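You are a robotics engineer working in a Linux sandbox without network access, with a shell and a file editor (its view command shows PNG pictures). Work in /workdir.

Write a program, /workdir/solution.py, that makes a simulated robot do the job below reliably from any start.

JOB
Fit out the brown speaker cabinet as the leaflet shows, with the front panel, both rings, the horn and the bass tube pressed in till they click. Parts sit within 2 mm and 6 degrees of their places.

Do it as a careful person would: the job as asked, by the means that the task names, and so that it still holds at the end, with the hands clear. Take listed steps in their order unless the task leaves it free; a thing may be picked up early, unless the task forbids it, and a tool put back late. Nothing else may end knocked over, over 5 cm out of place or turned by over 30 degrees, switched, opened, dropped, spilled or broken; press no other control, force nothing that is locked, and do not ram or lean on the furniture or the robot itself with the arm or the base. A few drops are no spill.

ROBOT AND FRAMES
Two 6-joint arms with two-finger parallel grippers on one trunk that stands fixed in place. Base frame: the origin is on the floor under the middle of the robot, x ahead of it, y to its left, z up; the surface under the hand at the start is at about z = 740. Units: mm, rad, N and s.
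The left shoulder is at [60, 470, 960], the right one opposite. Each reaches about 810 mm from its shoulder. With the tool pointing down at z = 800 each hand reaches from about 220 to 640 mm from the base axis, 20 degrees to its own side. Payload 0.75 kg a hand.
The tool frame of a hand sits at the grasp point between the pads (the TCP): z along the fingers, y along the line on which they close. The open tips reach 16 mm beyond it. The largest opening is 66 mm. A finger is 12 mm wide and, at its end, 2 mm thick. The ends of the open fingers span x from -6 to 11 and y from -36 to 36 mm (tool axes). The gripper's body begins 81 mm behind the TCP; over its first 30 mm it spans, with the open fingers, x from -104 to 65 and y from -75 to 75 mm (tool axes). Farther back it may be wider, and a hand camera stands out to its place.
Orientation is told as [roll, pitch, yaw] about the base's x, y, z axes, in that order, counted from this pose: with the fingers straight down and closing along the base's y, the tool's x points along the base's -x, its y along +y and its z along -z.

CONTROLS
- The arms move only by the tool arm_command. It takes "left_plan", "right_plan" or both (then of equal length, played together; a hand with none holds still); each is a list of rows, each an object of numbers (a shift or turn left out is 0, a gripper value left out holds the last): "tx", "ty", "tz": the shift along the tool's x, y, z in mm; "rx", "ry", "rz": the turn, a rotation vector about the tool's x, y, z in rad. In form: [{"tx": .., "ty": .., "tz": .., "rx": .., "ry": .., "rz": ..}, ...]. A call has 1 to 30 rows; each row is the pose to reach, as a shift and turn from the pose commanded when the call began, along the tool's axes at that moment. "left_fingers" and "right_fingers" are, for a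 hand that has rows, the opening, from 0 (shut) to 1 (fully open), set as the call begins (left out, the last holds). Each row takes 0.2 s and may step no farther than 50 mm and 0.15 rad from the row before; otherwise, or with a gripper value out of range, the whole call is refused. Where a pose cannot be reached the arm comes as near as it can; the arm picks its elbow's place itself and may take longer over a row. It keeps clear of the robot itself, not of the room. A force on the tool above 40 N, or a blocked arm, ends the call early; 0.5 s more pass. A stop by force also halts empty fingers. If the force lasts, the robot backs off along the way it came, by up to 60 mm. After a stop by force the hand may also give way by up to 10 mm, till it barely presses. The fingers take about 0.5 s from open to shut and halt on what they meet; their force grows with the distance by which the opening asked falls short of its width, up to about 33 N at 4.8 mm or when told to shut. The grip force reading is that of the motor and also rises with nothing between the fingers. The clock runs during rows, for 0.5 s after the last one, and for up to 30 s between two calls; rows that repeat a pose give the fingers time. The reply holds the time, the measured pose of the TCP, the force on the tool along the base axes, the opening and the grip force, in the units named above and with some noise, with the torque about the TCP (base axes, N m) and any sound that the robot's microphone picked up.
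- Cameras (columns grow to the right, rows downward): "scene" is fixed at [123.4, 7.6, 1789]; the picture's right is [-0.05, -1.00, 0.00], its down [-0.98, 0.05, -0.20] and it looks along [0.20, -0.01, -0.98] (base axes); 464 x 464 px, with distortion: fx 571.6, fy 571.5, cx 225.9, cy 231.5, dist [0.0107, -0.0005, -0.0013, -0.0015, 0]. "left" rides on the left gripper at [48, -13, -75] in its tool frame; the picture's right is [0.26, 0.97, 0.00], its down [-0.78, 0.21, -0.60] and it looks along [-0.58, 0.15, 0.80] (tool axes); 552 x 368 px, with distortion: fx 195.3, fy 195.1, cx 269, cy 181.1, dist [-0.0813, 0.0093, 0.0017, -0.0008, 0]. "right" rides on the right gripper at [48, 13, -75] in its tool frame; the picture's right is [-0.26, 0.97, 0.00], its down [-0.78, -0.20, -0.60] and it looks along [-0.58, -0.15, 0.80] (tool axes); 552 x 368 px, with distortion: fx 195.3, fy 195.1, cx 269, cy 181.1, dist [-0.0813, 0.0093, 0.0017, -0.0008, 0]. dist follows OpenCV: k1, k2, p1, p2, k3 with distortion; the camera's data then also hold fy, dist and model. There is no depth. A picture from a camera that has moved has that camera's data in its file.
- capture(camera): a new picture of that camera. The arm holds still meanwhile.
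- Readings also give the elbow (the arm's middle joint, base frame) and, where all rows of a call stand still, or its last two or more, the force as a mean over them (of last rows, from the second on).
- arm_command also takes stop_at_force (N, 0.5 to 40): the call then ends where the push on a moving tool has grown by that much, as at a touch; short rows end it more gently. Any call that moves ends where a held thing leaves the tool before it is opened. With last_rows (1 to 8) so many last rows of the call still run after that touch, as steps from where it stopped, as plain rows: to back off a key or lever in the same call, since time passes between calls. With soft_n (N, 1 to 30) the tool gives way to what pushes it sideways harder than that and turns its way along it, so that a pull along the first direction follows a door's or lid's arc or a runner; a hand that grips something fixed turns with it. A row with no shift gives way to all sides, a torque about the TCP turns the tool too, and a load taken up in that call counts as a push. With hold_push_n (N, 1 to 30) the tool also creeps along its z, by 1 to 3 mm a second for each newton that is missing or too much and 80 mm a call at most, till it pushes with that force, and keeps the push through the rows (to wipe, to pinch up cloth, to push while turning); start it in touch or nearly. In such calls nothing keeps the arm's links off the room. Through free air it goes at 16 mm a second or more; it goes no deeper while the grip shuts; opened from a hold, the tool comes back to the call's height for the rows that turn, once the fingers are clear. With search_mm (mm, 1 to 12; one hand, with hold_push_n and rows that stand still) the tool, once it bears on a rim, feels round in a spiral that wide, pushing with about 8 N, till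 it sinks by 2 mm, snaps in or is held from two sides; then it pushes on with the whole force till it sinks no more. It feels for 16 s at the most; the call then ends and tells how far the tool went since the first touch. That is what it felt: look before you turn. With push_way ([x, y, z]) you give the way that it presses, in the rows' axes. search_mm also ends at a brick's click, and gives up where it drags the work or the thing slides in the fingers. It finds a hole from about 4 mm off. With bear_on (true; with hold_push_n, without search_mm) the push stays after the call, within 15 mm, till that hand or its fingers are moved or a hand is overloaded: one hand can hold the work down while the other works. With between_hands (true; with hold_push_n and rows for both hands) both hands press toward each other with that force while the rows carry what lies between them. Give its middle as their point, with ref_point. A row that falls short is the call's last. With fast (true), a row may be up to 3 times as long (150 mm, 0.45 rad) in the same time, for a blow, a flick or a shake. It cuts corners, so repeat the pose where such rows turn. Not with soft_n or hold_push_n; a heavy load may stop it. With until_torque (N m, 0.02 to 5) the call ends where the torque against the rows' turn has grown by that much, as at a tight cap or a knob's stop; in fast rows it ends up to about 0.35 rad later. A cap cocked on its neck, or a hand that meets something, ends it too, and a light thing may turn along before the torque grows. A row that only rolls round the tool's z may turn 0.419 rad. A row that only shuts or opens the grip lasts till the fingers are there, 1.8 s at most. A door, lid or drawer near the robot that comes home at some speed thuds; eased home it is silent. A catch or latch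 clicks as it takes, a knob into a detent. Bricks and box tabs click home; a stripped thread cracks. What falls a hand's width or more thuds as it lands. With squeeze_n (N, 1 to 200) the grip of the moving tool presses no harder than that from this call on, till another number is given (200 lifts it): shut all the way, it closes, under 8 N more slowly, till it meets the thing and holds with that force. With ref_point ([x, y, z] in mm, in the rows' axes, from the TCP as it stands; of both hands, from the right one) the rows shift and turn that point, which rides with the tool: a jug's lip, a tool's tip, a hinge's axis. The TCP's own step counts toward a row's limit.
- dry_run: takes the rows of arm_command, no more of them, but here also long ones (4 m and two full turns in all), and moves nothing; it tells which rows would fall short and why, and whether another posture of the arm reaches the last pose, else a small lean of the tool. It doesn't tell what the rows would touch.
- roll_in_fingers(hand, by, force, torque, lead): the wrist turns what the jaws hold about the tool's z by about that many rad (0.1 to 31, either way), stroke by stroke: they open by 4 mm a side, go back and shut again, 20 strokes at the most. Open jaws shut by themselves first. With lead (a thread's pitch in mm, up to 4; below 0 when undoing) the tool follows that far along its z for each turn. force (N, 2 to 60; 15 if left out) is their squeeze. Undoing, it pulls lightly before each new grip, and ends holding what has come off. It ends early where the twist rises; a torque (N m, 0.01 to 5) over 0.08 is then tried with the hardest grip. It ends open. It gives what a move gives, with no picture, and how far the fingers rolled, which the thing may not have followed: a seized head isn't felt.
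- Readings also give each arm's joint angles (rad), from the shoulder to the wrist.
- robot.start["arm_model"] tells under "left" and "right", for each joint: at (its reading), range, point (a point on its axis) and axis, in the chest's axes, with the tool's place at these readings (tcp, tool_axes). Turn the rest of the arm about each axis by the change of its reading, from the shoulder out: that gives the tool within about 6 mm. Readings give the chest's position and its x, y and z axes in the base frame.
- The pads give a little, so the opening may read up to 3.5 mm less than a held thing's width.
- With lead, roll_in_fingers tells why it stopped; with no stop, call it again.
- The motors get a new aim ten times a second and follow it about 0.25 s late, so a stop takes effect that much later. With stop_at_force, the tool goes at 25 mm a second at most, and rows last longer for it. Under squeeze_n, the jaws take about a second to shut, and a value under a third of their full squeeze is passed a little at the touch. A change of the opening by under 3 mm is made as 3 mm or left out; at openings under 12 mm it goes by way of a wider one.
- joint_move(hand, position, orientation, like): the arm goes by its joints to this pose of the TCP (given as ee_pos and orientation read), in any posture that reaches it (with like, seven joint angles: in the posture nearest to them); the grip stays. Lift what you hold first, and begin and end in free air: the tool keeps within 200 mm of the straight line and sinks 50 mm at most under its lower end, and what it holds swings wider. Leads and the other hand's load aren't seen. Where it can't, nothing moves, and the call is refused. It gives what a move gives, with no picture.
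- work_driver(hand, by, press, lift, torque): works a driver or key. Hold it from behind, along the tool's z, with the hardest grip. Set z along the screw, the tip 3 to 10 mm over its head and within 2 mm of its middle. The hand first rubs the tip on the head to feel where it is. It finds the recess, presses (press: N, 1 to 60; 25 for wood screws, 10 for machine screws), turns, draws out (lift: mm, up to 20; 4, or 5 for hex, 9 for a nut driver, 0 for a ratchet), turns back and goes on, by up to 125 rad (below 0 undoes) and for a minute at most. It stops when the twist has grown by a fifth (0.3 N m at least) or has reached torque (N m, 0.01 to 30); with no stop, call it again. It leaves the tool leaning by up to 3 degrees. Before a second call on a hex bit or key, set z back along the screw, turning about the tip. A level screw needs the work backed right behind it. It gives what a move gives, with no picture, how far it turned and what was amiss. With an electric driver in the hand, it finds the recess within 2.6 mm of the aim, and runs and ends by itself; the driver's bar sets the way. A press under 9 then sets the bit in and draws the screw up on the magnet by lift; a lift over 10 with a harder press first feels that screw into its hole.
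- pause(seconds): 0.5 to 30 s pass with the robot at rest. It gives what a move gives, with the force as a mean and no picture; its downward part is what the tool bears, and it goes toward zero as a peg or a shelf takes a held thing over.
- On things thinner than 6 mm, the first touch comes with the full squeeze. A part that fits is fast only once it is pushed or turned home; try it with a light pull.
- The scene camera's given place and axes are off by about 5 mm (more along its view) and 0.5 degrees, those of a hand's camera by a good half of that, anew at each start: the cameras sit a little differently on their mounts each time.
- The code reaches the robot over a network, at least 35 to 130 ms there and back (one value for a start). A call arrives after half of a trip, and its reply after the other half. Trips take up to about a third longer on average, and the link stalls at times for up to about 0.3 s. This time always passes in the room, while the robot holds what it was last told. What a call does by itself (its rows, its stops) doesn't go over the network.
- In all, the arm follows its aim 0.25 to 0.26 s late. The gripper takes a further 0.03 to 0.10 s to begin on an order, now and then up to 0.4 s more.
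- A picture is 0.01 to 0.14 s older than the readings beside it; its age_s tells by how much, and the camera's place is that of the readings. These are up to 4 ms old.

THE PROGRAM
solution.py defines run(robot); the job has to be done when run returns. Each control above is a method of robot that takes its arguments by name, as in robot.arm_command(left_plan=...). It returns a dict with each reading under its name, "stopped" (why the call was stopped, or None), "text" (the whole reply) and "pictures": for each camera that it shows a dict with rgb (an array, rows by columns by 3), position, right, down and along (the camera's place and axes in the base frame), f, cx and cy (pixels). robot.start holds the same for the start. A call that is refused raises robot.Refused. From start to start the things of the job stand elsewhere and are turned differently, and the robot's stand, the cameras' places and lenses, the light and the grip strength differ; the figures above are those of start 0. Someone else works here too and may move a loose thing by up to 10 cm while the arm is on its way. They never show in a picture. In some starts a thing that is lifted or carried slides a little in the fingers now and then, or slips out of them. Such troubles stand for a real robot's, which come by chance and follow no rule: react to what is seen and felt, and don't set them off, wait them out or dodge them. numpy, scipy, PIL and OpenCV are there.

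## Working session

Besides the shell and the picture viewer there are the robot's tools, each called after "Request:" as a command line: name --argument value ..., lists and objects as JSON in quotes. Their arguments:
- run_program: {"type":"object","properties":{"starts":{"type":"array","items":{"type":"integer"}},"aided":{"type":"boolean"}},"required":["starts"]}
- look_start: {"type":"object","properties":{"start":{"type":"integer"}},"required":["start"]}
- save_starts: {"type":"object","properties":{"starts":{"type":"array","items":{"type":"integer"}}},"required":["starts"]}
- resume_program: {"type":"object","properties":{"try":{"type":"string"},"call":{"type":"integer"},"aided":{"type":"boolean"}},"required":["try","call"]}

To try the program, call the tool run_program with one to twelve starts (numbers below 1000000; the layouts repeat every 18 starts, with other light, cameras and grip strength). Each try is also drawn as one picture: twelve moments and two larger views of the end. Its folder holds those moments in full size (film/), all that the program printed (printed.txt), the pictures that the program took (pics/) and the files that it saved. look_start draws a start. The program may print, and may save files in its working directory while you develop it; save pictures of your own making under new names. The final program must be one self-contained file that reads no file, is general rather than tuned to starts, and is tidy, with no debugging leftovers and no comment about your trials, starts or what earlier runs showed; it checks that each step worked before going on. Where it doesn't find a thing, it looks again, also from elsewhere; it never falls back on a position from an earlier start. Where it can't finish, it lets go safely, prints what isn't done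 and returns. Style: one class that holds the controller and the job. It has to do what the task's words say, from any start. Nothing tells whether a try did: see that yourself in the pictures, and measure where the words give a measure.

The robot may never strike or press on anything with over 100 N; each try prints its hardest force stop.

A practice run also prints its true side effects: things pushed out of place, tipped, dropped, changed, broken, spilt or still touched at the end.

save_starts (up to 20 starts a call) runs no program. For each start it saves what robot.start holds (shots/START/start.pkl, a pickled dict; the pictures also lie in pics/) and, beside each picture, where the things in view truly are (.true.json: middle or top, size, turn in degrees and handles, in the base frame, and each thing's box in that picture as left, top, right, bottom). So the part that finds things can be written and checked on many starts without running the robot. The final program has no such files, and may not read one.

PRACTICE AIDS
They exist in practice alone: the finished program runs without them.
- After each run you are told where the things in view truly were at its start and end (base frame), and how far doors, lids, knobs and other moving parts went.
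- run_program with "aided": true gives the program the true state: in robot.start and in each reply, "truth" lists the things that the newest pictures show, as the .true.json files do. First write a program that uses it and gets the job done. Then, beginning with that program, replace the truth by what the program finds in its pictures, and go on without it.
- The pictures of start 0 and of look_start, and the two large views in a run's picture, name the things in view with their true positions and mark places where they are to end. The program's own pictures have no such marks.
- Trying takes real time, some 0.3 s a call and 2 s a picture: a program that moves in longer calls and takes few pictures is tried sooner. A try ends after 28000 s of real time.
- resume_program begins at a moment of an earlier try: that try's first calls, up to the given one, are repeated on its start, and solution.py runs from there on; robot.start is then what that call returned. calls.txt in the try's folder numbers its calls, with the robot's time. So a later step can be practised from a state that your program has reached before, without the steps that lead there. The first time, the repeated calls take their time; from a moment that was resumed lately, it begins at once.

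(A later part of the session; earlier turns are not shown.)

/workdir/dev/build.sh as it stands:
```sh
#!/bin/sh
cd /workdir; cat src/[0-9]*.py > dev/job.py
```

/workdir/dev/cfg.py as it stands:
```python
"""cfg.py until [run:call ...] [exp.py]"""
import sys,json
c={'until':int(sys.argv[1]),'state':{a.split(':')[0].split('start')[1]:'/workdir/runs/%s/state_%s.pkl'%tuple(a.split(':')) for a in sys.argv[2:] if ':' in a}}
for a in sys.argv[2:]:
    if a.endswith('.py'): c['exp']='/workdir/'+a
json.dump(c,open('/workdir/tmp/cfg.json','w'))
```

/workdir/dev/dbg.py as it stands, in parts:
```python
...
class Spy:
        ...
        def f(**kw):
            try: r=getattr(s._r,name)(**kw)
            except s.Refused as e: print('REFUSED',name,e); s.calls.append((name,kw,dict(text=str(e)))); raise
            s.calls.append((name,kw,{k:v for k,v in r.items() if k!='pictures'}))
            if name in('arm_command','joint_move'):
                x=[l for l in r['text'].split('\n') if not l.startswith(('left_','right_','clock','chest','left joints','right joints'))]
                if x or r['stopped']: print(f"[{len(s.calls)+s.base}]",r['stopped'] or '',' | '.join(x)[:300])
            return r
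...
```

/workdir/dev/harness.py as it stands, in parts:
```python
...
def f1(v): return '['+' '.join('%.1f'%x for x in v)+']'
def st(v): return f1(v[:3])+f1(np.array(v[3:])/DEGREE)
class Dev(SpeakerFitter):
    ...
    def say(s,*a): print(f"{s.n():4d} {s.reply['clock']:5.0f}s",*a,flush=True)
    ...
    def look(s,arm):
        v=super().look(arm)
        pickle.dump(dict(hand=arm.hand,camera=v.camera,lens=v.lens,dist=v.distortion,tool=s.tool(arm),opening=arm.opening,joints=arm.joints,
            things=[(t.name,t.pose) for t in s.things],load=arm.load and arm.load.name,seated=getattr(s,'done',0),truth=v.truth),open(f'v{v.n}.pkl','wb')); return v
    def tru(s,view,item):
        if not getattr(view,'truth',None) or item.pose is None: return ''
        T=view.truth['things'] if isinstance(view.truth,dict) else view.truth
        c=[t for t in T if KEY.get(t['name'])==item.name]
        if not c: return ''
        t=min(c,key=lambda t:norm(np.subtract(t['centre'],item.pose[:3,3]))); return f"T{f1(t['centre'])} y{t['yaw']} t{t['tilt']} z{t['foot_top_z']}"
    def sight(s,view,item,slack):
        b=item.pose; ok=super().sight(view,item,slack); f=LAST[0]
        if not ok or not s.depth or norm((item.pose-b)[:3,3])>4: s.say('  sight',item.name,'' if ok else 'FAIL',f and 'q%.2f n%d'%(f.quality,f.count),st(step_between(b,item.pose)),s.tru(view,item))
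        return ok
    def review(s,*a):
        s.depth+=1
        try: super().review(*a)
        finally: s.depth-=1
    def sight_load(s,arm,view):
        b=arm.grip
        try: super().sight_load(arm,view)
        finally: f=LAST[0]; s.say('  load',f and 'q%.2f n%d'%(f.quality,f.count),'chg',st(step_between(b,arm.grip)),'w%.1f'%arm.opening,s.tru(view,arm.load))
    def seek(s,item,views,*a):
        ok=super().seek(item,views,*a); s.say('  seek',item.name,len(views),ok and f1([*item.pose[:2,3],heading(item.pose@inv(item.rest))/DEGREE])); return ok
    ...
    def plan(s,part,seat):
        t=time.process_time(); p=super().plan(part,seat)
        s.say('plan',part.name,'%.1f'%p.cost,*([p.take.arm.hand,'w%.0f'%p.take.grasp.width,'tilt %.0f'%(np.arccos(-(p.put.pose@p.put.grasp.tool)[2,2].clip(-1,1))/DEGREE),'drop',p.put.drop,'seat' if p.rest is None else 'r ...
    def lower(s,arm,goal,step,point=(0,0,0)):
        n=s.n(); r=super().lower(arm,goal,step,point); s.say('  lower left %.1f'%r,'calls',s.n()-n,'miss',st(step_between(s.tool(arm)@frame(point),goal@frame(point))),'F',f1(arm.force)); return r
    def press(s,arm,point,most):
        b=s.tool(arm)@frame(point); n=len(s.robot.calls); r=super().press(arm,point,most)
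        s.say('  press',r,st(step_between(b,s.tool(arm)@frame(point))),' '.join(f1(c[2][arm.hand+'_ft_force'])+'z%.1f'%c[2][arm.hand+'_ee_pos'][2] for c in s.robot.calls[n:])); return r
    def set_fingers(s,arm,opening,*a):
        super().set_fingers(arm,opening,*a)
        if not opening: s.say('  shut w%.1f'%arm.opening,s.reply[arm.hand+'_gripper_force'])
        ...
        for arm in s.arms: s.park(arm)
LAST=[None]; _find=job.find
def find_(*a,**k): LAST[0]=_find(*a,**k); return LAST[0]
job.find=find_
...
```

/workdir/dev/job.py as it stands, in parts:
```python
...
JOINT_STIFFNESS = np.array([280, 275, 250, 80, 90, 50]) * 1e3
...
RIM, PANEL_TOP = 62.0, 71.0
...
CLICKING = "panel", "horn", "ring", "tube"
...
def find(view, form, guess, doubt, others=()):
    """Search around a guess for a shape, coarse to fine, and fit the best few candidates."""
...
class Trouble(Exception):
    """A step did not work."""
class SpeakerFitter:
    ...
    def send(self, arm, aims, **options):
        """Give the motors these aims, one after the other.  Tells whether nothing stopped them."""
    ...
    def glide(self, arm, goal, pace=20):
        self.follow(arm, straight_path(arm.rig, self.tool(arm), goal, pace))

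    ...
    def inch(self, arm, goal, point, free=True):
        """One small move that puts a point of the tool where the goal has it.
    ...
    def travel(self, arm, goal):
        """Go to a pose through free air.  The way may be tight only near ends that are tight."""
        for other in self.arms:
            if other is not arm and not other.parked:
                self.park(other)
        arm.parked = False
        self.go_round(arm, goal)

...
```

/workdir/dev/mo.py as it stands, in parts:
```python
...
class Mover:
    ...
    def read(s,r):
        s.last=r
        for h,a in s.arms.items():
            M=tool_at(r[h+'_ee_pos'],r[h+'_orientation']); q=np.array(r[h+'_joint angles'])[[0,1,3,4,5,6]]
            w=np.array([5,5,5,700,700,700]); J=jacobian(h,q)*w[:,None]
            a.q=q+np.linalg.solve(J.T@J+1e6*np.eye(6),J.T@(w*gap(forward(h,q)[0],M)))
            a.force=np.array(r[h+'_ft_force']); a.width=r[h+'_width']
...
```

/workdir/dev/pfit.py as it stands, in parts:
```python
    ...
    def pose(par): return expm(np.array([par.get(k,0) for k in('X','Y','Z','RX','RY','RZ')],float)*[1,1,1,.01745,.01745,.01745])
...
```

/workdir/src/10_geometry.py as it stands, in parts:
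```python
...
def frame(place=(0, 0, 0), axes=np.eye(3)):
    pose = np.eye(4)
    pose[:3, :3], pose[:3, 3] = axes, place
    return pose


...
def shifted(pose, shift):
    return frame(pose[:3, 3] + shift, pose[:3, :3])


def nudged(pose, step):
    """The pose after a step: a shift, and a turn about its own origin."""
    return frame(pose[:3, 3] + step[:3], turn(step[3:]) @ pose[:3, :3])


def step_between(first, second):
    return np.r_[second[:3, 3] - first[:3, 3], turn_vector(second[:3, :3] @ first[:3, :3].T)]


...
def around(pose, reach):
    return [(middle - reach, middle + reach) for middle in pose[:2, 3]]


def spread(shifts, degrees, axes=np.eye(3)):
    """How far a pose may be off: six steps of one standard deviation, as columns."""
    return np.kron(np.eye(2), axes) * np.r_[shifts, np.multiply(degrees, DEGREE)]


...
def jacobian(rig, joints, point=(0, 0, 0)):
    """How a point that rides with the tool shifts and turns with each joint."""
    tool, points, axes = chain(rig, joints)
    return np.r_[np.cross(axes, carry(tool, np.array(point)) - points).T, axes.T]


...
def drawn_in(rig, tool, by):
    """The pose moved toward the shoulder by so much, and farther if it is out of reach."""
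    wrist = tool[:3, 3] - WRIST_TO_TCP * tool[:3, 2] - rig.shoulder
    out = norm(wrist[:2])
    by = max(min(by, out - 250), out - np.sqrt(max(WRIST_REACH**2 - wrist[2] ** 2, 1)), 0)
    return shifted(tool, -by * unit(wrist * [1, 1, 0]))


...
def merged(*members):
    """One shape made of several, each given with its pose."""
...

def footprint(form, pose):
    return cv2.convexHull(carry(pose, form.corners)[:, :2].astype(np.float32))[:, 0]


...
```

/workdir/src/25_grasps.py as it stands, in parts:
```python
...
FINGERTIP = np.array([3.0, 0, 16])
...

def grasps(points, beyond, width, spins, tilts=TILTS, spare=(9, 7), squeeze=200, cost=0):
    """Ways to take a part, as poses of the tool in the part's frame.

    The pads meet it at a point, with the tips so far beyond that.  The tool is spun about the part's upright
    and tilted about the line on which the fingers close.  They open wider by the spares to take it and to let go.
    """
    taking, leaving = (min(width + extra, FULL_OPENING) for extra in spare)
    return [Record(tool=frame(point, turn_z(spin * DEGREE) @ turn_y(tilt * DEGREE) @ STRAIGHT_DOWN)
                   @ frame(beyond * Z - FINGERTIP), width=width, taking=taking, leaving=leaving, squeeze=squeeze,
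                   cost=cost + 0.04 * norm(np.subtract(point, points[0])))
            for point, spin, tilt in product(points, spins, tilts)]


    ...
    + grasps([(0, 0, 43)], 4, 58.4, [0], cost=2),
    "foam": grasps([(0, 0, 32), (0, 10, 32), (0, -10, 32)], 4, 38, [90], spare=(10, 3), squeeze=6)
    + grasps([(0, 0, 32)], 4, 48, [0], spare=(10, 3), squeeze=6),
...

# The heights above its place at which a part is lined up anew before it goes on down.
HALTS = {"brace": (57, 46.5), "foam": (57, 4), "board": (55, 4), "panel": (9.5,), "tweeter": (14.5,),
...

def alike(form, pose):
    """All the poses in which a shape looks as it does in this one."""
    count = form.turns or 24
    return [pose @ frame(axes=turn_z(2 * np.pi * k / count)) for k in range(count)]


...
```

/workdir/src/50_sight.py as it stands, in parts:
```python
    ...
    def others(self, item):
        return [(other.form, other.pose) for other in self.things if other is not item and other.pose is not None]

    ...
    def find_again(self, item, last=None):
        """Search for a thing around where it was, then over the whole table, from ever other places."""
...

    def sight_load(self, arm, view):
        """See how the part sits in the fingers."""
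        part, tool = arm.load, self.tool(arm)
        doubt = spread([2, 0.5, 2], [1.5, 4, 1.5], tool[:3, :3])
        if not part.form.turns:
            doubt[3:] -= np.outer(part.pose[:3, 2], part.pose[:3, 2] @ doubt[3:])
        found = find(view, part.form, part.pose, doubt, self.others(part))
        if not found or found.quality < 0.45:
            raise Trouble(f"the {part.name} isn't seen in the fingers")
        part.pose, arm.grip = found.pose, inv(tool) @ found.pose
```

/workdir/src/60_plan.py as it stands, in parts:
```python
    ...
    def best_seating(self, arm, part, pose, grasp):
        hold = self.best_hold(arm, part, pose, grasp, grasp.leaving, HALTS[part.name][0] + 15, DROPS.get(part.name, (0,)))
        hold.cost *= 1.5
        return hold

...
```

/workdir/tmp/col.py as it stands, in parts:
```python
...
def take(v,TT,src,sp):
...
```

Request:
resume_program --try "020_start40" --call 64

```text
start 40: the program ran to its end; ended at 499 s after 226 calls; force stops 0; side effects: none; picture: runs/029_start40/film.png
truly, at the start (base frame, mm): brown speaker cabinet middle [408.0, -143.0, 771.0], turned -93.0 degrees; green crossover board middle [298.0, 31.0, 751.0], turned -49.0 degrees; foam block middle [535.0, 155.0, 758.0], turned -144.0 degrees; cabinet brace middle [477.0, 61.0, 768.0], turned -99.0 degrees; cabinet brace middle [524.0, 53.0, 768.0], turned -99.0 degrees; woofer middle [293.0, -350.0, 756.0], turned 70.0 degrees; woofer middle [519.0, -353.0, 756.0], turned -142.0 degrees; tweeter middle [326.0, -419.0, 752.0], turned 106.0 degrees; grey front panel middle [429.0, -266.0, 748.0], turned -88.0 degrees; silver trim ring middle [322.0, -45.0, 745.0], turned -94.0 degrees; silver trim ring middle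 [421.0, -33.0, 745.0], turned 65.0 degrees; red tweeter horn middle [518.0, -40.0, 747.0], turned 96.0 degrees; black bass tube middle [395.0, 80.0, 754.0], turned -109.0 degrees; brace stand middle [500.0, 57.0, 748.0], turned -99.0 degrees; black heat sink middle [375.0, 245.0, 758.0], turned -82.0 degrees; red fuse middle [310.0, 295.0, 756.0], turned -90.0 degrees
truly, at the end (base frame, mm): brown speaker cabinet middle [408.0, -143.0, 771.0], turned -93.0 degrees; green crossover board middle [298.0, 31.0, 751.0], turned -49.0 degrees; foam block middle [535.0, 155.0, 758.0], turned -144.0 degrees; cabinet brace middle [477.0, 61.0, 768.0], turned -99.0 degrees; cabinet brace middle [524.0, 53.0, 768.0], turned -99.0 degrees; woofer middle [293.0, -350.0, 756.0], turned 70.0 degrees; tweeter middle [326.0, -419.0, 752.0], turned 106.0 degrees; grey front panel middle [429.0, -266.0, 748.0], turned -88.0 degrees; silver trim ring middle [322.0, -45.0, 745.0], turned -94.0 degrees; silver trim ring middle [421.0, -33.0, 745.0], turned 65.0 degrees; red tweeter horn middle [518.0, -40.0, 747.0], turned 96.0 degrees; black bass tube middle [395.0, 80.0, 754.0], turned -109.0 degrees; speaker leaflet middle [631.0, -120.0, 887.0], turned -90.0 degrees; brace stand middle [500.0, 57.0, 748.0], turned -99.0 degrees; mixer chassis middle [375.0, 580.0, 764.0], turned -90.0 degrees; blue capacitor middle [305.0, 415.0, 756.0], turned -55.0 degrees
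C1 r [-1.  -0.1  0.3  0.2  1.   1.3  0.6 -0.2 -0.7 -0.2 -0. ] t [ 0.3  0.5  0.6 -1.  -0.2  0.1  0.1  0.1  0.2  0.2  0.3] rot 8.0
C1 r [-2.3  0.4 -0.2 -0.3  0.1 -0.3  0.6  0.3 -0.1 -0.3  0.4] t [ 0.3  0.2  0.1  0.2 -0.1  0.2  0.1  0.1 -0.1 -0.2 -0.3] rot 10.0
C1 r [ 0.2  0.   0.9  1.   0.6  0.4 -0.  -0.1 -0.7 -0.9  0.6] t [ 0.5 -0.3 -0.9 -0.2  0.4 -0.7  0.4  0.5 -0.6  0.6  0.6] rot 5.0
C5 r [-1.9 -0.7  0.3  0.5  0.2  0.7  0.7  1.4  0.8  0.5  0.3] t [ 2.2  1.3  0.7  0.4  0.2  0.  -0.2 -0.3 -0.2 -0.4 -0.6] rot 2.0
C5 r [-0.7 -0.3 -0.1  0.7  0.9  0.1  0.1 -1.  -0.4 -0.2  0.3] t [-1.9  0.7 -0.3 -0.7  0.4  0.6 -1.4  0.6 -0.3 -0.7  0.6] rot 7.0
C5 r [-0.1  0.9  0.9  1.2  1.1  0.4 -0.7 -1.2 -1.5 -0.6 -0.9] t [-0.1  0.7 -0.2 -0.5 -0.9 -0.8  0.1  0.8 -1.  -1.  -0.8] rot 2.0
kick r [ 0.2 -0.6  1.3  1.  -1.4 -1.3 -0.5  0.6 -0.5 -0.   0.4] t [-0.5 -0.9  0.1  0.9 -0.5  2.2 -1.5 -0.3  0.   0.1  0.1] rot 3.0
kick r [ 0.6  0.7  0.1  0.3 -0.1  0.1  0.9  0.8  1.1  0.3  0.1] t [ 0.1 -1.2  0.9  0.2  0.3  0.2  0.1 -0.9  0.4  0.6 -0.1] rot 4.0
kick r [ 0.9  0.7  0.7 -0.6  1.  -0.7 -1.   0.1  0.1 -0.3  0.2] t [-0.6 -0.8 -0.2 -0.5 -0.1 -0.2 -0.1 -0.3  0.4 -0.5  0.2] rot 8.0
C1 r [-0.5 -0.5  0.2  0.8  1.2  1.8  2.6  3.   2.5  1.1 -0.3] t [ 0.1  0.3  0.3  0.6  0.5  0.4  0.4  0.3 -0.2 -0.7  0.3] rot 9.0
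C1 r [ 0.5  0.6 -0.2 -0.4 -0.5 -0.5  0.   0.  -0.   0.3  0.1] t [-1.9 -1.8 -1.3  0.7 -0.1 -1.  -0.9 -0.1  0.1  0.3  0.4] rot 8.0
C1 r [0.6 0.5 0.  0.  0.6 0.2 0.8 1.7 1.8 2.2 2. ] t [ 1.2 -0.8 -0.8 -1.  -0.9 -0.8 -0.3 -0.3 -0.1 -0.2 -0.2] rot 14.0
C5 r [-0.2  0.2 -0.1 -0.2  0.8  1.3  2.1  2.5  2.3  1.6 -0.5] t [-0.7  0.6  0.6 -0.1 -0.4 -0.5  0.2  0.3  0.3  0.4 -0.6] rot 16.0
C5 r [-1.2 -1.1  0.   0.4 -0.1 -0.3 -0.6  0.2  0.5  1.1  0.1] t [-0.2 -0.4 -0.1 -0.4 -0.4 -0.4 -0.1  0.1  0.2  0.4  0.4] rot 7.0
C5 r [-0.8 -0.3  0.7  0.6  0.3 -0.2 -1.  -0.   0.8  0.8 -0. ] t [ 2.1 -0.6 -0.   0.3  0.2  0.1  0.3  0.2  0.4  0.5  0.2] rot 7.0
kick r [ 0.   1.1 -0.7 -0.3  0.2 -0.3  0.   0.5  0.1 -1.1 -0.2] t [ 0.9  0.6 -0.2  0.  -0.1  0.6  0.1  0.   0.5  0.1 -0.8] rot 10.0
kick r [ 0.6  0.8  0.4 -1.  -0.8 -0.8  0.1 -0.2 -0.2 -0.2 -0.2] t [-0.4 -1.7 -0.3  0.9  0.5  0.1 -0.1 -0.2  0.   0.5  0.2] rot 7.0
kick r [ 1.8  1.2  1.   0.8  0.1 -0.2 -0.1  0.3  0.8 -0.6  0.7] t [-1.7 -1.  -1.1  0.3  0.4 -0.7 -0.  -0.1 -0.2 -0.2 -0.7] rot 4.0
C1 [1.1, 0.42]
C5 [0.96, 0.52]
kick [0.59, 0.54]
 290   499s pictures 22 real 178 cpu 2
```

```bash
cd /workdir/dev; R=55 python3 show.py 020_start36 70r 70 72r 91r 91 112
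```

```text
drawn
```

View /workdir/tmp/a.png

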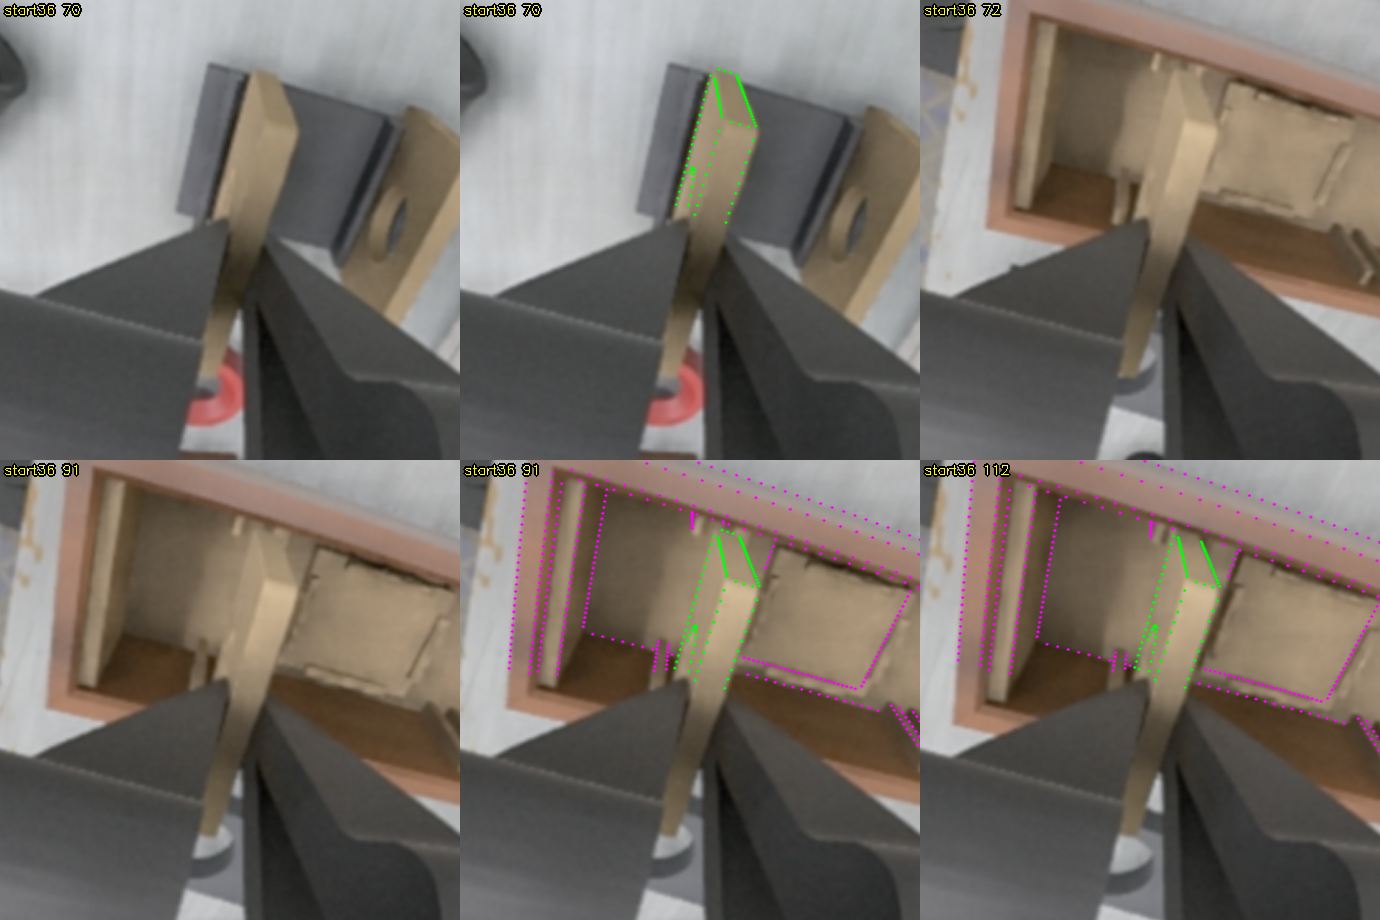

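```bash
cd /workdir; python3 - <<'EOF'
p='src/25_grasps.py'; s=open(p).read()
a=s.index('# The heights above its place at which'); b=s.index('def alike')
s=s[:a]+'''# How far above its place a part is clear of everything, and how far above it the fit gets tight.
HEIGHTS = {"brace": (54, 54), "foam": (54, 0), "board": (54, 3), "panel": (7, 7), "tweeter": (12, 12),
           "woofer": (24, 8), "horn": (12, 6), "ring": (6, 6), "tube": (37, 37)}


'''+s[b:]
open(p,'w').write(s)
p='src/60_plan.py'; s=open(p).read()
s=s.replace("HALTS[part.name][0] + 15","HEIGHTS[part.name][0] + 18").rstrip()+"\n"
open(p,'w').write(s)
p='src/50_sight.py'; s=open(p).read()
a=s.index('    def sight_load')
s=s[:a]+'''    def sight_load(self, arm, view):
        """See how the load sits in the fingers: as it was taken, unless it has clearly slid."""
        part, tool = arm.load, self.tool(arm)
        doubt = spread([3, 0.5, 3], [2, 8, 2], tool[:3, :3])
        if not part.form.turns:
            doubt[3:] -= np.outer(part.pose[:3, 2], part.pose[:3, 2] @ doubt[3:])
        kept, slid = (find(view, part.form, tool @ arm.taken, share * doubt, self.others(part)) for share in (0.1, 1))
        if not kept or not slid or max(kept.quality, slid.quality) < 0.45:
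            raise Trouble(f"the {part.name} isn't seen in the fingers")
        if slid.quality > kept.quality + 0.07:
            kept, arm.taken = slid, inv(tool) @ slid.pose
        part.pose, arm.grip = kept.pose, inv(tool) @ kept.pose

'''
open(p,'w').write(s)
EOF
cat > src/70_handling.py <<'EOF'

    # ------------------------------------------------------------ handling

    def holder(self, part):
        return next((arm for arm in self.arms if arm.load is part), None)

    def hover(self, arm, tool, rise):
        self.travel(arm, drawn_in(arm.rig, shifted(tool, rise * Z), 0))

    def rise(self, arm, by):
        self.glide(arm, drawn_in(arm.rig, shifted(self.tool(arm), by * Z), 0), 12)

    def spot(self, arm, item, slack):
        """Look at a thing that should be near by, and give the view.  If it has gone, find it and start anew."""
        view = self.look(arm)
        if not self.sight(view, item, slack):
            if not self.seek(item, [view], around(item.pose, 140)):
                self.find_again(item, item.pose)
            raise Trouble(f"the {item.name} wasn't where it had been seen")
        return view

    def lower(self, arm, goal, point, free=False):
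        """Go down to a pose in short steps.  Gives how far above it the hand was held up."""
        behind, above = 0, -self.miss(arm, goal, point)[2]
        while above > 0.6 and behind < 6:
            step = min(above, np.clip(above / 4, 3, 6))
            self.inch(arm, shifted(goal, (above - step - behind) * Z), point, free)
            before, above = above, -self.miss(arm, goal, point)[2]
            behind = behind + 2 if before - above < 0.4 * step else max(behind - 2, 0)
        return above

    def steady(self, arm, goal, point):
        """Creep on down by a hair at a time till a point of the tool is right over its goal."""
        for _ in range(6):
            miss = self.miss(arm, goal, point)
            if norm(miss[:2]) < 0.55:
                break
            self.inch(arm, shifted(goal, -(miss[2] + 0.2) * Z), point)

    def press(self, arm, point, most):
        """Push straight down at a point of the tool, harder and harder, till it clicks.  Tells whether it did."""
        clicks = self.clicks
        for force in np.arange(8, most + 1, 6):
            levers = -jacobian(arm.rig, arm.joints, point)[2]
            aim = arm.joints + arm.sag + force * levers / JOINT_STIFFNESS + arm.play * np.tanh(levers / 100)
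            if not self.send(arm, np.linspace(arm.aim, aim, 3)[[1, 2, 2]]) or self.clicks > clicks:
                break
        self.send(arm, np.linspace(arm.aim, arm.joints + arm.sag, 3)[1:])
        return self.clicks > clicks

    def pick(self, part, take):
        """Take a part off the table and see that it is in the fingers."""
        arm, grasp, turned = take.arm, take.grasp, inv(part.pose) @ take.pose

        def goal(height=0):
            return shifted(part.pose @ turned @ grasp.tool, height * Z)

        self.hover(arm, goal(), 65)
        self.set_fingers(arm, grasp.taking)
        self.review(arm, self.spot(arm, part, 5), part)
        self.glide(arm, goal(22))
        self.spot(arm, part, 2)
        self.lower(arm, goal(10), FINGERTIP, free=True)
        if self.lower(arm, goal(), FINGERTIP) < 2.5:
            self.set_fingers(arm, 0, grasp.squeeze)
        if not -grasp.give < arm.opening - grasp.width < 2.5:
            self.set_fingers(arm, grasp.taking)
            self.rise(arm, 25)
            raise Trouble(f"the fingers missed the {part.name}")
        off = step_between(inv(grasp.tool), inv(self.tool(arm)) @ part.pose @ turned)
        arm.load, arm.grasp = part, grasp
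        arm.grip = arm.taken = nudged(inv(grasp.tool), off * [1, 0, 1, 0, 1, 0])
        self.rise(arm, 25)
        self.sight_load(arm, self.look(arm))

    def let_go(self, arm):
        arm.load = None
        self.set_fingers(arm, arm.grasp.leaving)

    def set_down(self, part, plan):
        """Put the load on a free spot of the table."""
        arm = plan.put.arm
        self.hover(arm, plan.put.pose @ inv(arm.grip), 45)
        view = self.look(arm)
        self.sight_load(arm, view)
        self.review(arm, view, part)
        goal, point = plan.put.pose @ inv(arm.grip), arm.grip[:3, 3]
        self.glide(arm, shifted(goal, 15 * Z))
        self.lower(arm, shifted(goal, 4 * Z), point, free=True)
        self.lower(arm, shifted(goal, -2 * Z), point)
        self.let_go(arm)
        part.pose, part.rest = plan.spot, plan.rest
        self.rise(arm, 45)
        self.spot(arm, part, 4)

    def insert(self, part, put):
        """Bring the load down into its seat, press it home if it must click, and let go."""
        arm, seat, (clear, tight) = put.arm, inv(self.cabinet.pose) @ put.pose, HEIGHTS[part.name]

        def goal(height):
            return shifted(self.cabinet.pose @ seat, height * Z) @ inv(arm.grip), arm.grip[:3, 3]

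        self.hover(arm, goal(clear)[0], 30)
        self.sight_load(arm, self.spot(arm, self.cabinet, 5))
        self.glide(arm, goal(clear + 16)[0])
        for height in (10, 2.5):
            self.lower(arm, *goal(max(tight, put.drop) + height), free=True)
            self.sight_load(arm, self.spot(arm, self.cabinet, 1.5))
        self.steady(arm, *goal(0))
        left = self.lower(arm, *goal(put.drop))
        if part.name in CLICKING:
            part.clicked = self.press(arm, arm.grip[:3, 3], 32)
        self.let_go(arm)
        self.rise(arm, 35 + max(RIM - seat[2, 3] - part.form.high[2], 0))
        part.pose = self.cabinet.pose @ seat
        view = self.spot(arm, self.cabinet, 2)
        found = find(view, part.form, self.cabinet.pose @ seat, spread([1.5, 1.5, 3], [2, 2, 2 * (part.form.turns > 0)]), self.others(part))
        self.things = [item for item in self.things if item is not part]
        self.cabinet.form = merged((self.cabinet.form, frame()), (part.form, seat))
        return found
EOF
python3 - <<'EOF'
p='/workdir/src/25_grasps.py'; s=open(p).read()
s=s.replace("squeeze=200, cost=0):","squeeze=200, give=5, cost=0):").replace("squeeze=squeeze,\n                   cost","squeeze=squeeze,\n                   give=give, cost").replace("squeeze=6)","squeeze=6, give=14)")
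open(p,'w').write(s)
p='/workdir/dev/harness.py'; s=open(p).read()
a=s.index("    def lower("); b=s.index("    def press(")
s=s[:a]+'''    def lower(s,arm,goal,point,free=False):
        n=s.n(); r=super().lower(arm,goal,point,free)
        if not free or r>1: s.say('  lower left %.1f'%r,'calls',s.n()-n,'miss',st(s.miss(arm,goal,point)),'F',f1(arm.force))
        return r
    def steady(s,arm,goal,point):
        n=s.n(); super().steady(arm,goal,point); s.say('  steady',s.n()-n,st(s.miss(arm,goal,point)),'F',f1(arm.force))
'''+s[b:]
a=s.index("    def sight_load("); b=s.index("    def seek(")
s=s[:a]+'''    def sight_load(s,arm,view):
        b=arm.taken; t=s.tool(arm)
        try: super().sight_load(arm,view)
        finally: s.say('  load','SLID' if arm.taken is not b else '',*[f and 'q%.2f '%f.quality+st(step_between(b,inv(t)@f.pose)) for f in LAST[1::-1]],'w%.1f'%arm.opening,s.tru(view,arm.load))
'''+s[b:]
s=s.replace("LAST=[None]; _find","LAST=[None,None]; _find").replace("def find_(*a,**k): LAST[0]=_find(*a,**k); return LAST[0]","def find_(*a,**k): LAST[:]=_find(*a,**k),LAST[0]; return LAST[0]")
s=s.replace("if not ok or not s.depth or norm((item.pose-b)[:3,3])>4:","if not ok or norm((item.pose-b)[:3,3])>(4 if s.depth else 1.2):")
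open(p,'w').write(s)
EOF
sh dev/build.sh; python3 dev/cfg.py 12 022_start36:207; cat runs/022_start36/calls.txt | tail -3
```

```text
273 400.4 s arm_command
274 402.2 s arm_command
275 403.2 s arm_command
```

Request:
resume_program --try "022_start36" --call 207 --aided true

```text
start 36: the program ran to its end; ended at 360 s after 22 calls; force stops 0; side effects: sp foam is still touched; sp foam does not stay where it was left; picture: runs/030_start36/film.png
truly, at the start (base frame, mm): brown speaker cabinet middle [386.0, 9.0, 771.0], turned -84.0 degrees; green crossover board middle [288.0, 217.0, 751.0], turned -8.0 degrees; foam block middle [556.0, 309.0, 758.0], turned 2.0 degrees; cabinet brace middle [467.0, 205.0, 768.0], turned -94.0 degrees; cabinet brace middle [515.0, 202.0, 768.0], turned -94.0 degrees; woofer middle [290.0, -226.0, 756.0], turned -108.0 degrees; woofer middle [402.0, -222.0, 756.0], turned 99.0 degrees; tweeter middle [311.0, -343.0, 752.0], turned -127.0 degrees; grey front panel middle [386.0, -129.0, 748.0], turned -94.0 degrees; silver trim ring middle [305.0, 117.0, 745.0], turned -148.0 degrees; silver trim ring middle [397.0, 107.0, 745.0], turned -86.0 degrees; red tweeter horn middle [471.0, 109.0, 747.0], turned -95.0 degrees; black bass tube middle [380.0, 209.0, 754.0], turned 141.0 degrees; brace stand middle [491.0, 204.0, 748.0], turned -94.0 degrees; black heat sink middle [375.0, 395.0, 758.0], turned -82.0 degrees; red fuse middle [310.0, 445.0, 756.0], turned -90.0 degrees
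truly, at the end (base frame, mm): brown speaker cabinet middle [385.0, 17.0, 771.0], turned -82.0 degrees; green crossover board middle [288.0, 217.0, 751.0], turned -8.0 degrees; foam block middle [456.0, 27.0, 851.0], turned -82.0 degrees; cabinet brace middle [320.0, 6.0, 771.0], turned -81.0 degrees; cabinet brace middle [419.0, 21.0, 771.0], turned -82.0 degrees; woofer middle [290.0, -226.0, 756.0], turned -108.0 degrees; woofer middle [402.0, -222.0, 756.0], turned 99.0 degrees; tweeter middle [311.0, -343.0, 752.0], turned -127.0 degrees; grey front panel middle [386.0, -129.0, 748.0], turned -94.0 degrees; silver trim ring middle [305.0, 117.0, 745.0], turned -148.0 degrees; silver trim ring middle [397.0, 107.0, 745.0], turned -86.0 degrees; red tweeter horn middle [471.0, 109.0, 747.0], turned -95.0 degrees; black bass tube middle [380.0, 209.0, 754.0], turned 141.0 degrees; speaker leaflet middle [620.0, 26.0, 887.0], turned -93.0 degrees; brace stand middle [490.0, 204.0, 748.0], turned -94.0 degrees; black keypad middle [418.0, -545.0, 783.0], turned -90.0 degrees
   325s plan foam 9.0 left w38 tilt 12 drop 7 seat (1s)
 219   342s   lower left -1.0 calls 3 miss [1.3 0.7 1.0][-0.3 0.1 0.1] F [-2.5 1.9 1.7]
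 220   343s   shut w32.7 4.2
 222   345s   load  q0.32 [-0.4 -0.0 -0.1][0.0 -0.6 0.0] q0.32 [-0.4 -0.0 -0.1][0.2 -0.7 0.1] w29.7 T[560.0 307.0 789.0] y1.0 t1 z[771.0, 808.0]
Trying again: the foam isn't seen in the fingers.
 222   345s plan foam 8.1 left w38 tilt 12 drop 7 seat (1s)
 225   354s   load  q0.36 [-0.3 0.0 -0.3][0.1 -0.6 0.0] q0.37 [-0.3 0.0 -0.3][0.3 -0.7 0.0] w29.7 T[454.0 27.0 849.0] y-82.0 t1 z[830.0, 867.0]
Trying again: the foam isn't seen in the fingers.
 225   354s plan foam 8.0 left w38 tilt 12 drop 7 seat (1s)
 227   357s   load  q0.34 [-0.3 -0.0 -0.2][-0.0 -0.6 -0.0] q0.35 [-0.3 -0.1 -0.2][0.2 -0.7 -0.0] w29.7 T[456.0 28.0 851.0] y-82.0 t1 z[832.0, 870.0]
Trying again: the foam isn't seen in the fingers.
 227   357s plan foam 8.0 left w38 tilt 12 drop 7 seat (1s)
 229   360s   load  q0.35 [-0.3 -0.0 -0.2][-0.0 -0.6 0.0] q0.36 [-0.3 -0.1 -0.3][-0.0 -0.7 -0.1] w29.7 T[456.0 27.0 851.0] y-82.0 t1 z[832.0, 869.0]
Traceback (most recent call last):
  File "/workdir/dev/harness.py", line 81, in run
    try: d.work()
         ~~~~~~^^
  File "/workdir/dev/harness.py", line 66, in work
    s.save(f'{s.done} {STEPS[s.done][0]}'); s.fit_part(*STEPS[s.done]); s.done+=1
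                                            ~~~~~~~~~~^^^^^^^^^^^^^^^^
  File "/workdir/dev/job.py", line 1504, in fit_part
    if self.keep_trying(4, self.carry_once, name, frame((u, 0, z))):
       ~~~~~~~~~~~~~~~~^^^^^^^^^^^^^^^^^^^^^^^^^^^^^^^^^^^^^^^^^^^^
  File "/workdir/dev/job.py", line 1481, in keep_trying
    return action(*arguments)
  File "/workdir/dev/job.py", line 1497, in carry_once
    self.insert(part, plan.put)
    ~~~~~~~~~~~^^^^^^^^^^^^^^^^
  File "/workdir/dev/harness.py", line 61, in insert
    seat=inv(s.cabinet.pose)@put.pose; f=super().insert(part,put)
                                         ~~~~~~~~~~~~~~^^^^^^^^^^
  File "/workdir/dev/job.py", line 1458, in insert
    self.sight_load(arm, self.spot(arm, self.cabinet, 5))
    ~~~~~~~~~~~~~~~^^^^^^^^^^^^^^^^^^^^^^^^^^^^^^^^^^^^^^
  File "/workdir/dev/harness.py", line 39, in sight_load
    try: super().sight_load(arm,view)
         ~~~~~~~~~~~~~~~~~~^^^^^^^^^^
  File "/workdir/dev/job.py", line 1256, in sight_load
    raise Trouble(f"the {part.name} isn't seen in the fingers")
job.Trouble: the foam isn't seen in the fingers
 229   360s pictures 49 real 31 cpu 6
```

```bash
cd /workdir/dev; R=55 python3 show.py 030_start36 222r 222 225r && ls ../runs/030_start36/
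```

```text
drawn
calls.pkl
calls.txt
film
film.png
pics
printed.txt
solution.py
state_207.pkl
v211.npy
v211.pkl
v213.npy
v213.pkl
v222.npy
v222.pkl
v225.npy
v225.pkl
v227.npy
v227.pkl
v229.npy
v229.pkl
```

View /workdir/tmp/a.png

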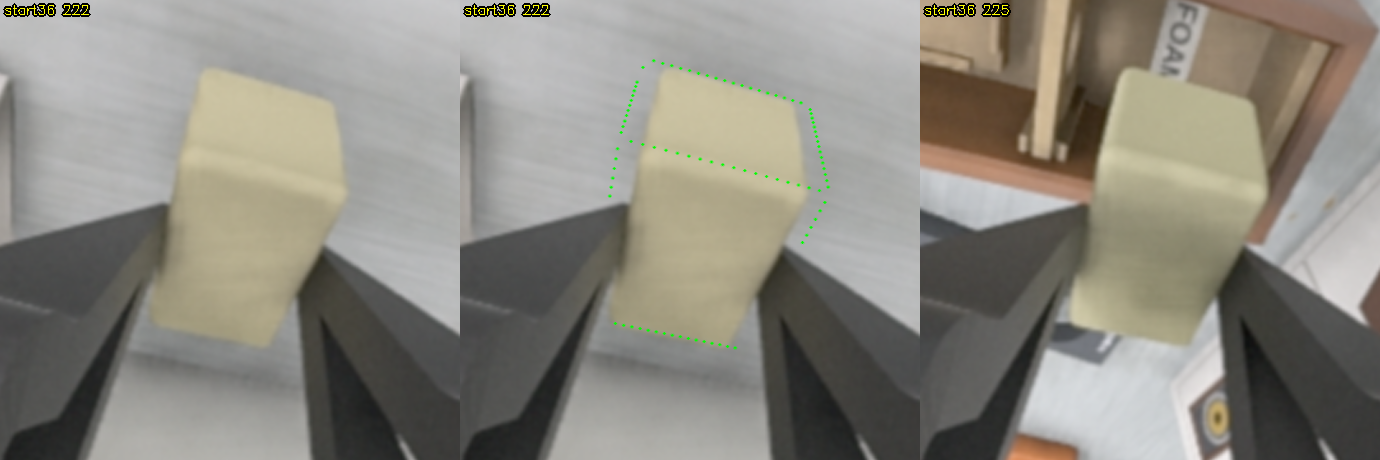

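```bash
cd /workdir; python3 - <<'EOF'
p='src/50_sight.py'; s=open(p).read()
s=s.replace('''        kept, slid = (find(view, part.form, tool @ arm.taken, share * doubt, self.others(part)) for share in (0.1, 1))
''','''        form = squashed(part.form, arm.grip[1, :3], arm.opening / arm.grasp.width) if part.name == "foam" else part.form
        kept, slid = (find(view, form, tool @ arm.taken, share * doubt, self.others(part)) for share in (0.1, 1))
''')
open(p,'w').write(s)
p='src/10_geometry.py'; s=open(p).read()
s=s.replace('''def footprint(''','''def squashed(form, way, share):
    return merged((form, frame(axes=np.eye(3) - (1 - share) * np.outer(way, way))))


def footprint(''')
open(p,'w').write(s)
EOF
sh dev/build.sh
```

```text
(no output)
```

Request:
resume_program --try "022_start36" --call 207 --aided true

```text
start 36: the program ran to its end; ended at 731 s after 288 calls; force stops 0; side effects: sp woofer0 is still touched; picture: runs/031_start36/film.png
truly, at the start (base frame, mm): brown speaker cabinet middle [386.0, 9.0, 771.0], turned -84.0 degrees; green crossover board middle [288.0, 217.0, 751.0], turned -8.0 degrees; foam block middle [556.0, 309.0, 758.0], turned 2.0 degrees; cabinet brace middle [467.0, 205.0, 768.0], turned -94.0 degrees; cabinet brace middle [515.0, 202.0, 768.0], turned -94.0 degrees; woofer middle [290.0, -226.0, 756.0], turned -108.0 degrees; woofer middle [402.0, -222.0, 756.0], turned 99.0 degrees; tweeter middle [311.0, -343.0, 752.0], turned -127.0 degrees; grey front panel middle [386.0, -129.0, 748.0], turned -94.0 degrees; silver trim ring middle [305.0, 117.0, 745.0], turned -148.0 degrees; silver trim ring middle [397.0, 107.0, 745.0], turned -86.0 degrees; red tweeter horn middle [471.0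, 109.0, 747.0], turned -95.0 degrees; black bass tube middle [380.0, 209.0, 754.0], turned 141.0 degrees; brace stand middle [491.0, 204.0, 748.0], turned -94.0 degrees; black heat sink middle [375.0, 395.0, 758.0], turned -82.0 degrees; red fuse middle [310.0, 445.0, 756.0], turned -90.0 degrees
truly, at the end (base frame, mm): brown speaker cabinet middle [386.0, 14.0, 771.0], turned -82.0 degrees; green crossover board middle [371.0, 12.0, 769.0], turned -82.0 degrees; foam block middle [456.0, 24.0, 766.0], turned -82.0 degrees; cabinet brace middle [321.0, 4.0, 771.0], turned -81.0 degrees; cabinet brace middle [421.0, 19.0, 771.0], turned -82.0 degrees; woofer middle [450.0, 25.0, 813.0], turned -6.0 degrees; woofer middle [350.0, 10.0, 804.0], turned 112.0 degrees; tweeter middle [400.0, 16.0, 812.0], turned -3.0 degrees; grey front panel middle [386.0, 14.0, 804.0], turned -82.0 degrees; silver trim ring middle [305.0, 117.0, 745.0], turned -148.0 degrees; silver trim ring middle [397.0, 107.0, 745.0], turned -86.0 degrees; red tweeter horn middle [471.0, 109.0, 747.0], turned -95.0 degrees; black bass tube middle [380.0, 209.0, 754.0], turned 141.0 degrees; speaker leaflet middle [620.0, 26.0, 887.0], turned -93.0 degrees; brace stand middle [490.0, 204.0, 748.0], turned -94.0 degrees; blue capacitor middle [305.0, 565.0, 756.0], turned -55.0 degrees
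q0.83 [-0.2 -0.1 -0.3][0.1 -0.1 -0.0] w50.2 T[294.0 -222.0 785.0] y-109.0 t1 z[769.0, 801.0]
 483   721s   load  q0.77 [-0.1 -0.0 -0.3][0.0 -0.1 -0.0] q0.79 [0.1 -0.1 -0.5][0.2 0.0 -0.1] w50.2 T[448.0 20.0 848.0] y-6.0 t2 z[832.0, 865.0]
 491   728s   sight cabinet  q0.53 n200 [-0.2 0.4 -1.4][-0.0 0.1 -0.2] T[386.0 14.0 771.0] y-82.0 t0 z[740.0, 802.0]
 491   728s   load  q0.78 [-0.1 -0.0 -0.4][-0.0 -0.2 0.0] q0.80 [0.2 -0.0 -0.8][0.1 0.1 -0.0] w50.2 T[449.0 24.0 822.0] y-5.0 t2 z[805.0, 838.0]
 495   731s   sight cabinet FAIL q0.47 n182 [0.0 0.0 0.0][0.0 0.0 0.0] T[386.0 14.0 771.0] y-82.0 t0 z[740.0, 802.0]
 495   731s   seek cabinet 1 False
Trying again: the right arm has no free way.
 495   731s plan woofer 4.6 right w52 tilt 18 drop 4 seat (0s)
Trying again: the right arm has no free way.
 495   731s plan woofer 4.6 right w52 tilt 18 drop 4 seat (0s)
Trying again: the right arm has no free way.
 495   731s plan woofer 4.6 right w52 tilt 18 drop 4 seat (0s)
Traceback (most recent call last):
  File "/workdir/dev/harness.py", line 81, in run
    try: d.work()
         ~~~~~~^^
  File "/workdir/dev/harness.py", line 66, in work
    s.save(f'{s.done} {STEPS[s.done][0]}'); s.fit_part(*STEPS[s.done]); s.done+=1
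                                            ~~~~~~~~~~^^^^^^^^^^^^^^^^
  File "/workdir/dev/job.py", line 1509, in fit_part
    if self.keep_trying(4, self.carry_once, name, frame((u, 0, z))):
       ~~~~~~~~~~~~~~~~^^^^^^^^^^^^^^^^^^^^^^^^^^^^^^^^^^^^^^^^^^^^
  File "/workdir/dev/job.py", line 1486, in keep_trying
    return action(*arguments)
  File "/workdir/dev/job.py", line 1502, in carry_once
    self.insert(part, plan.put)
    ~~~~~~~~~~~^^^^^^^^^^^^^^^^
  File "/workdir/dev/harness.py", line 61, in insert
    seat=inv(s.cabinet.pose)@put.pose; f=super().insert(part,put)
                                         ~~~~~~~~~~~~~~^^^^^^^^^^
  File "/workdir/dev/job.py", line 1462, in insert
    self.hover(arm, goal(clear)[0], 30)
    ~~~~~~~~~~^^^^^^^^^^^^^^^^^^^^^^^^^
  File "/workdir/dev/job.py", line 1367, in hover
    self.travel(arm, drawn_in(arm.rig, shifted(tool, rise * Z), 0))
    ~~~~~~~~~~~^^^^^^^^^^^^^^^^^^^^^^^^^^^^^^^^^^^^^^^^^^^^^^^^^^^^
  File "/workdir/dev/job.py", line 1064, in travel
    self.go_round(arm, goal)
    ~~~~~~~~~~~~~^^^^^^^^^^^
  File "/workdir/dev/job.py", line 1074, in go_round
    raise Trouble(f"the {arm.hand} arm has no free way")
job.Trouble: the right arm has no free way
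 495   731s pictures 94 real 418 cpu 36
```

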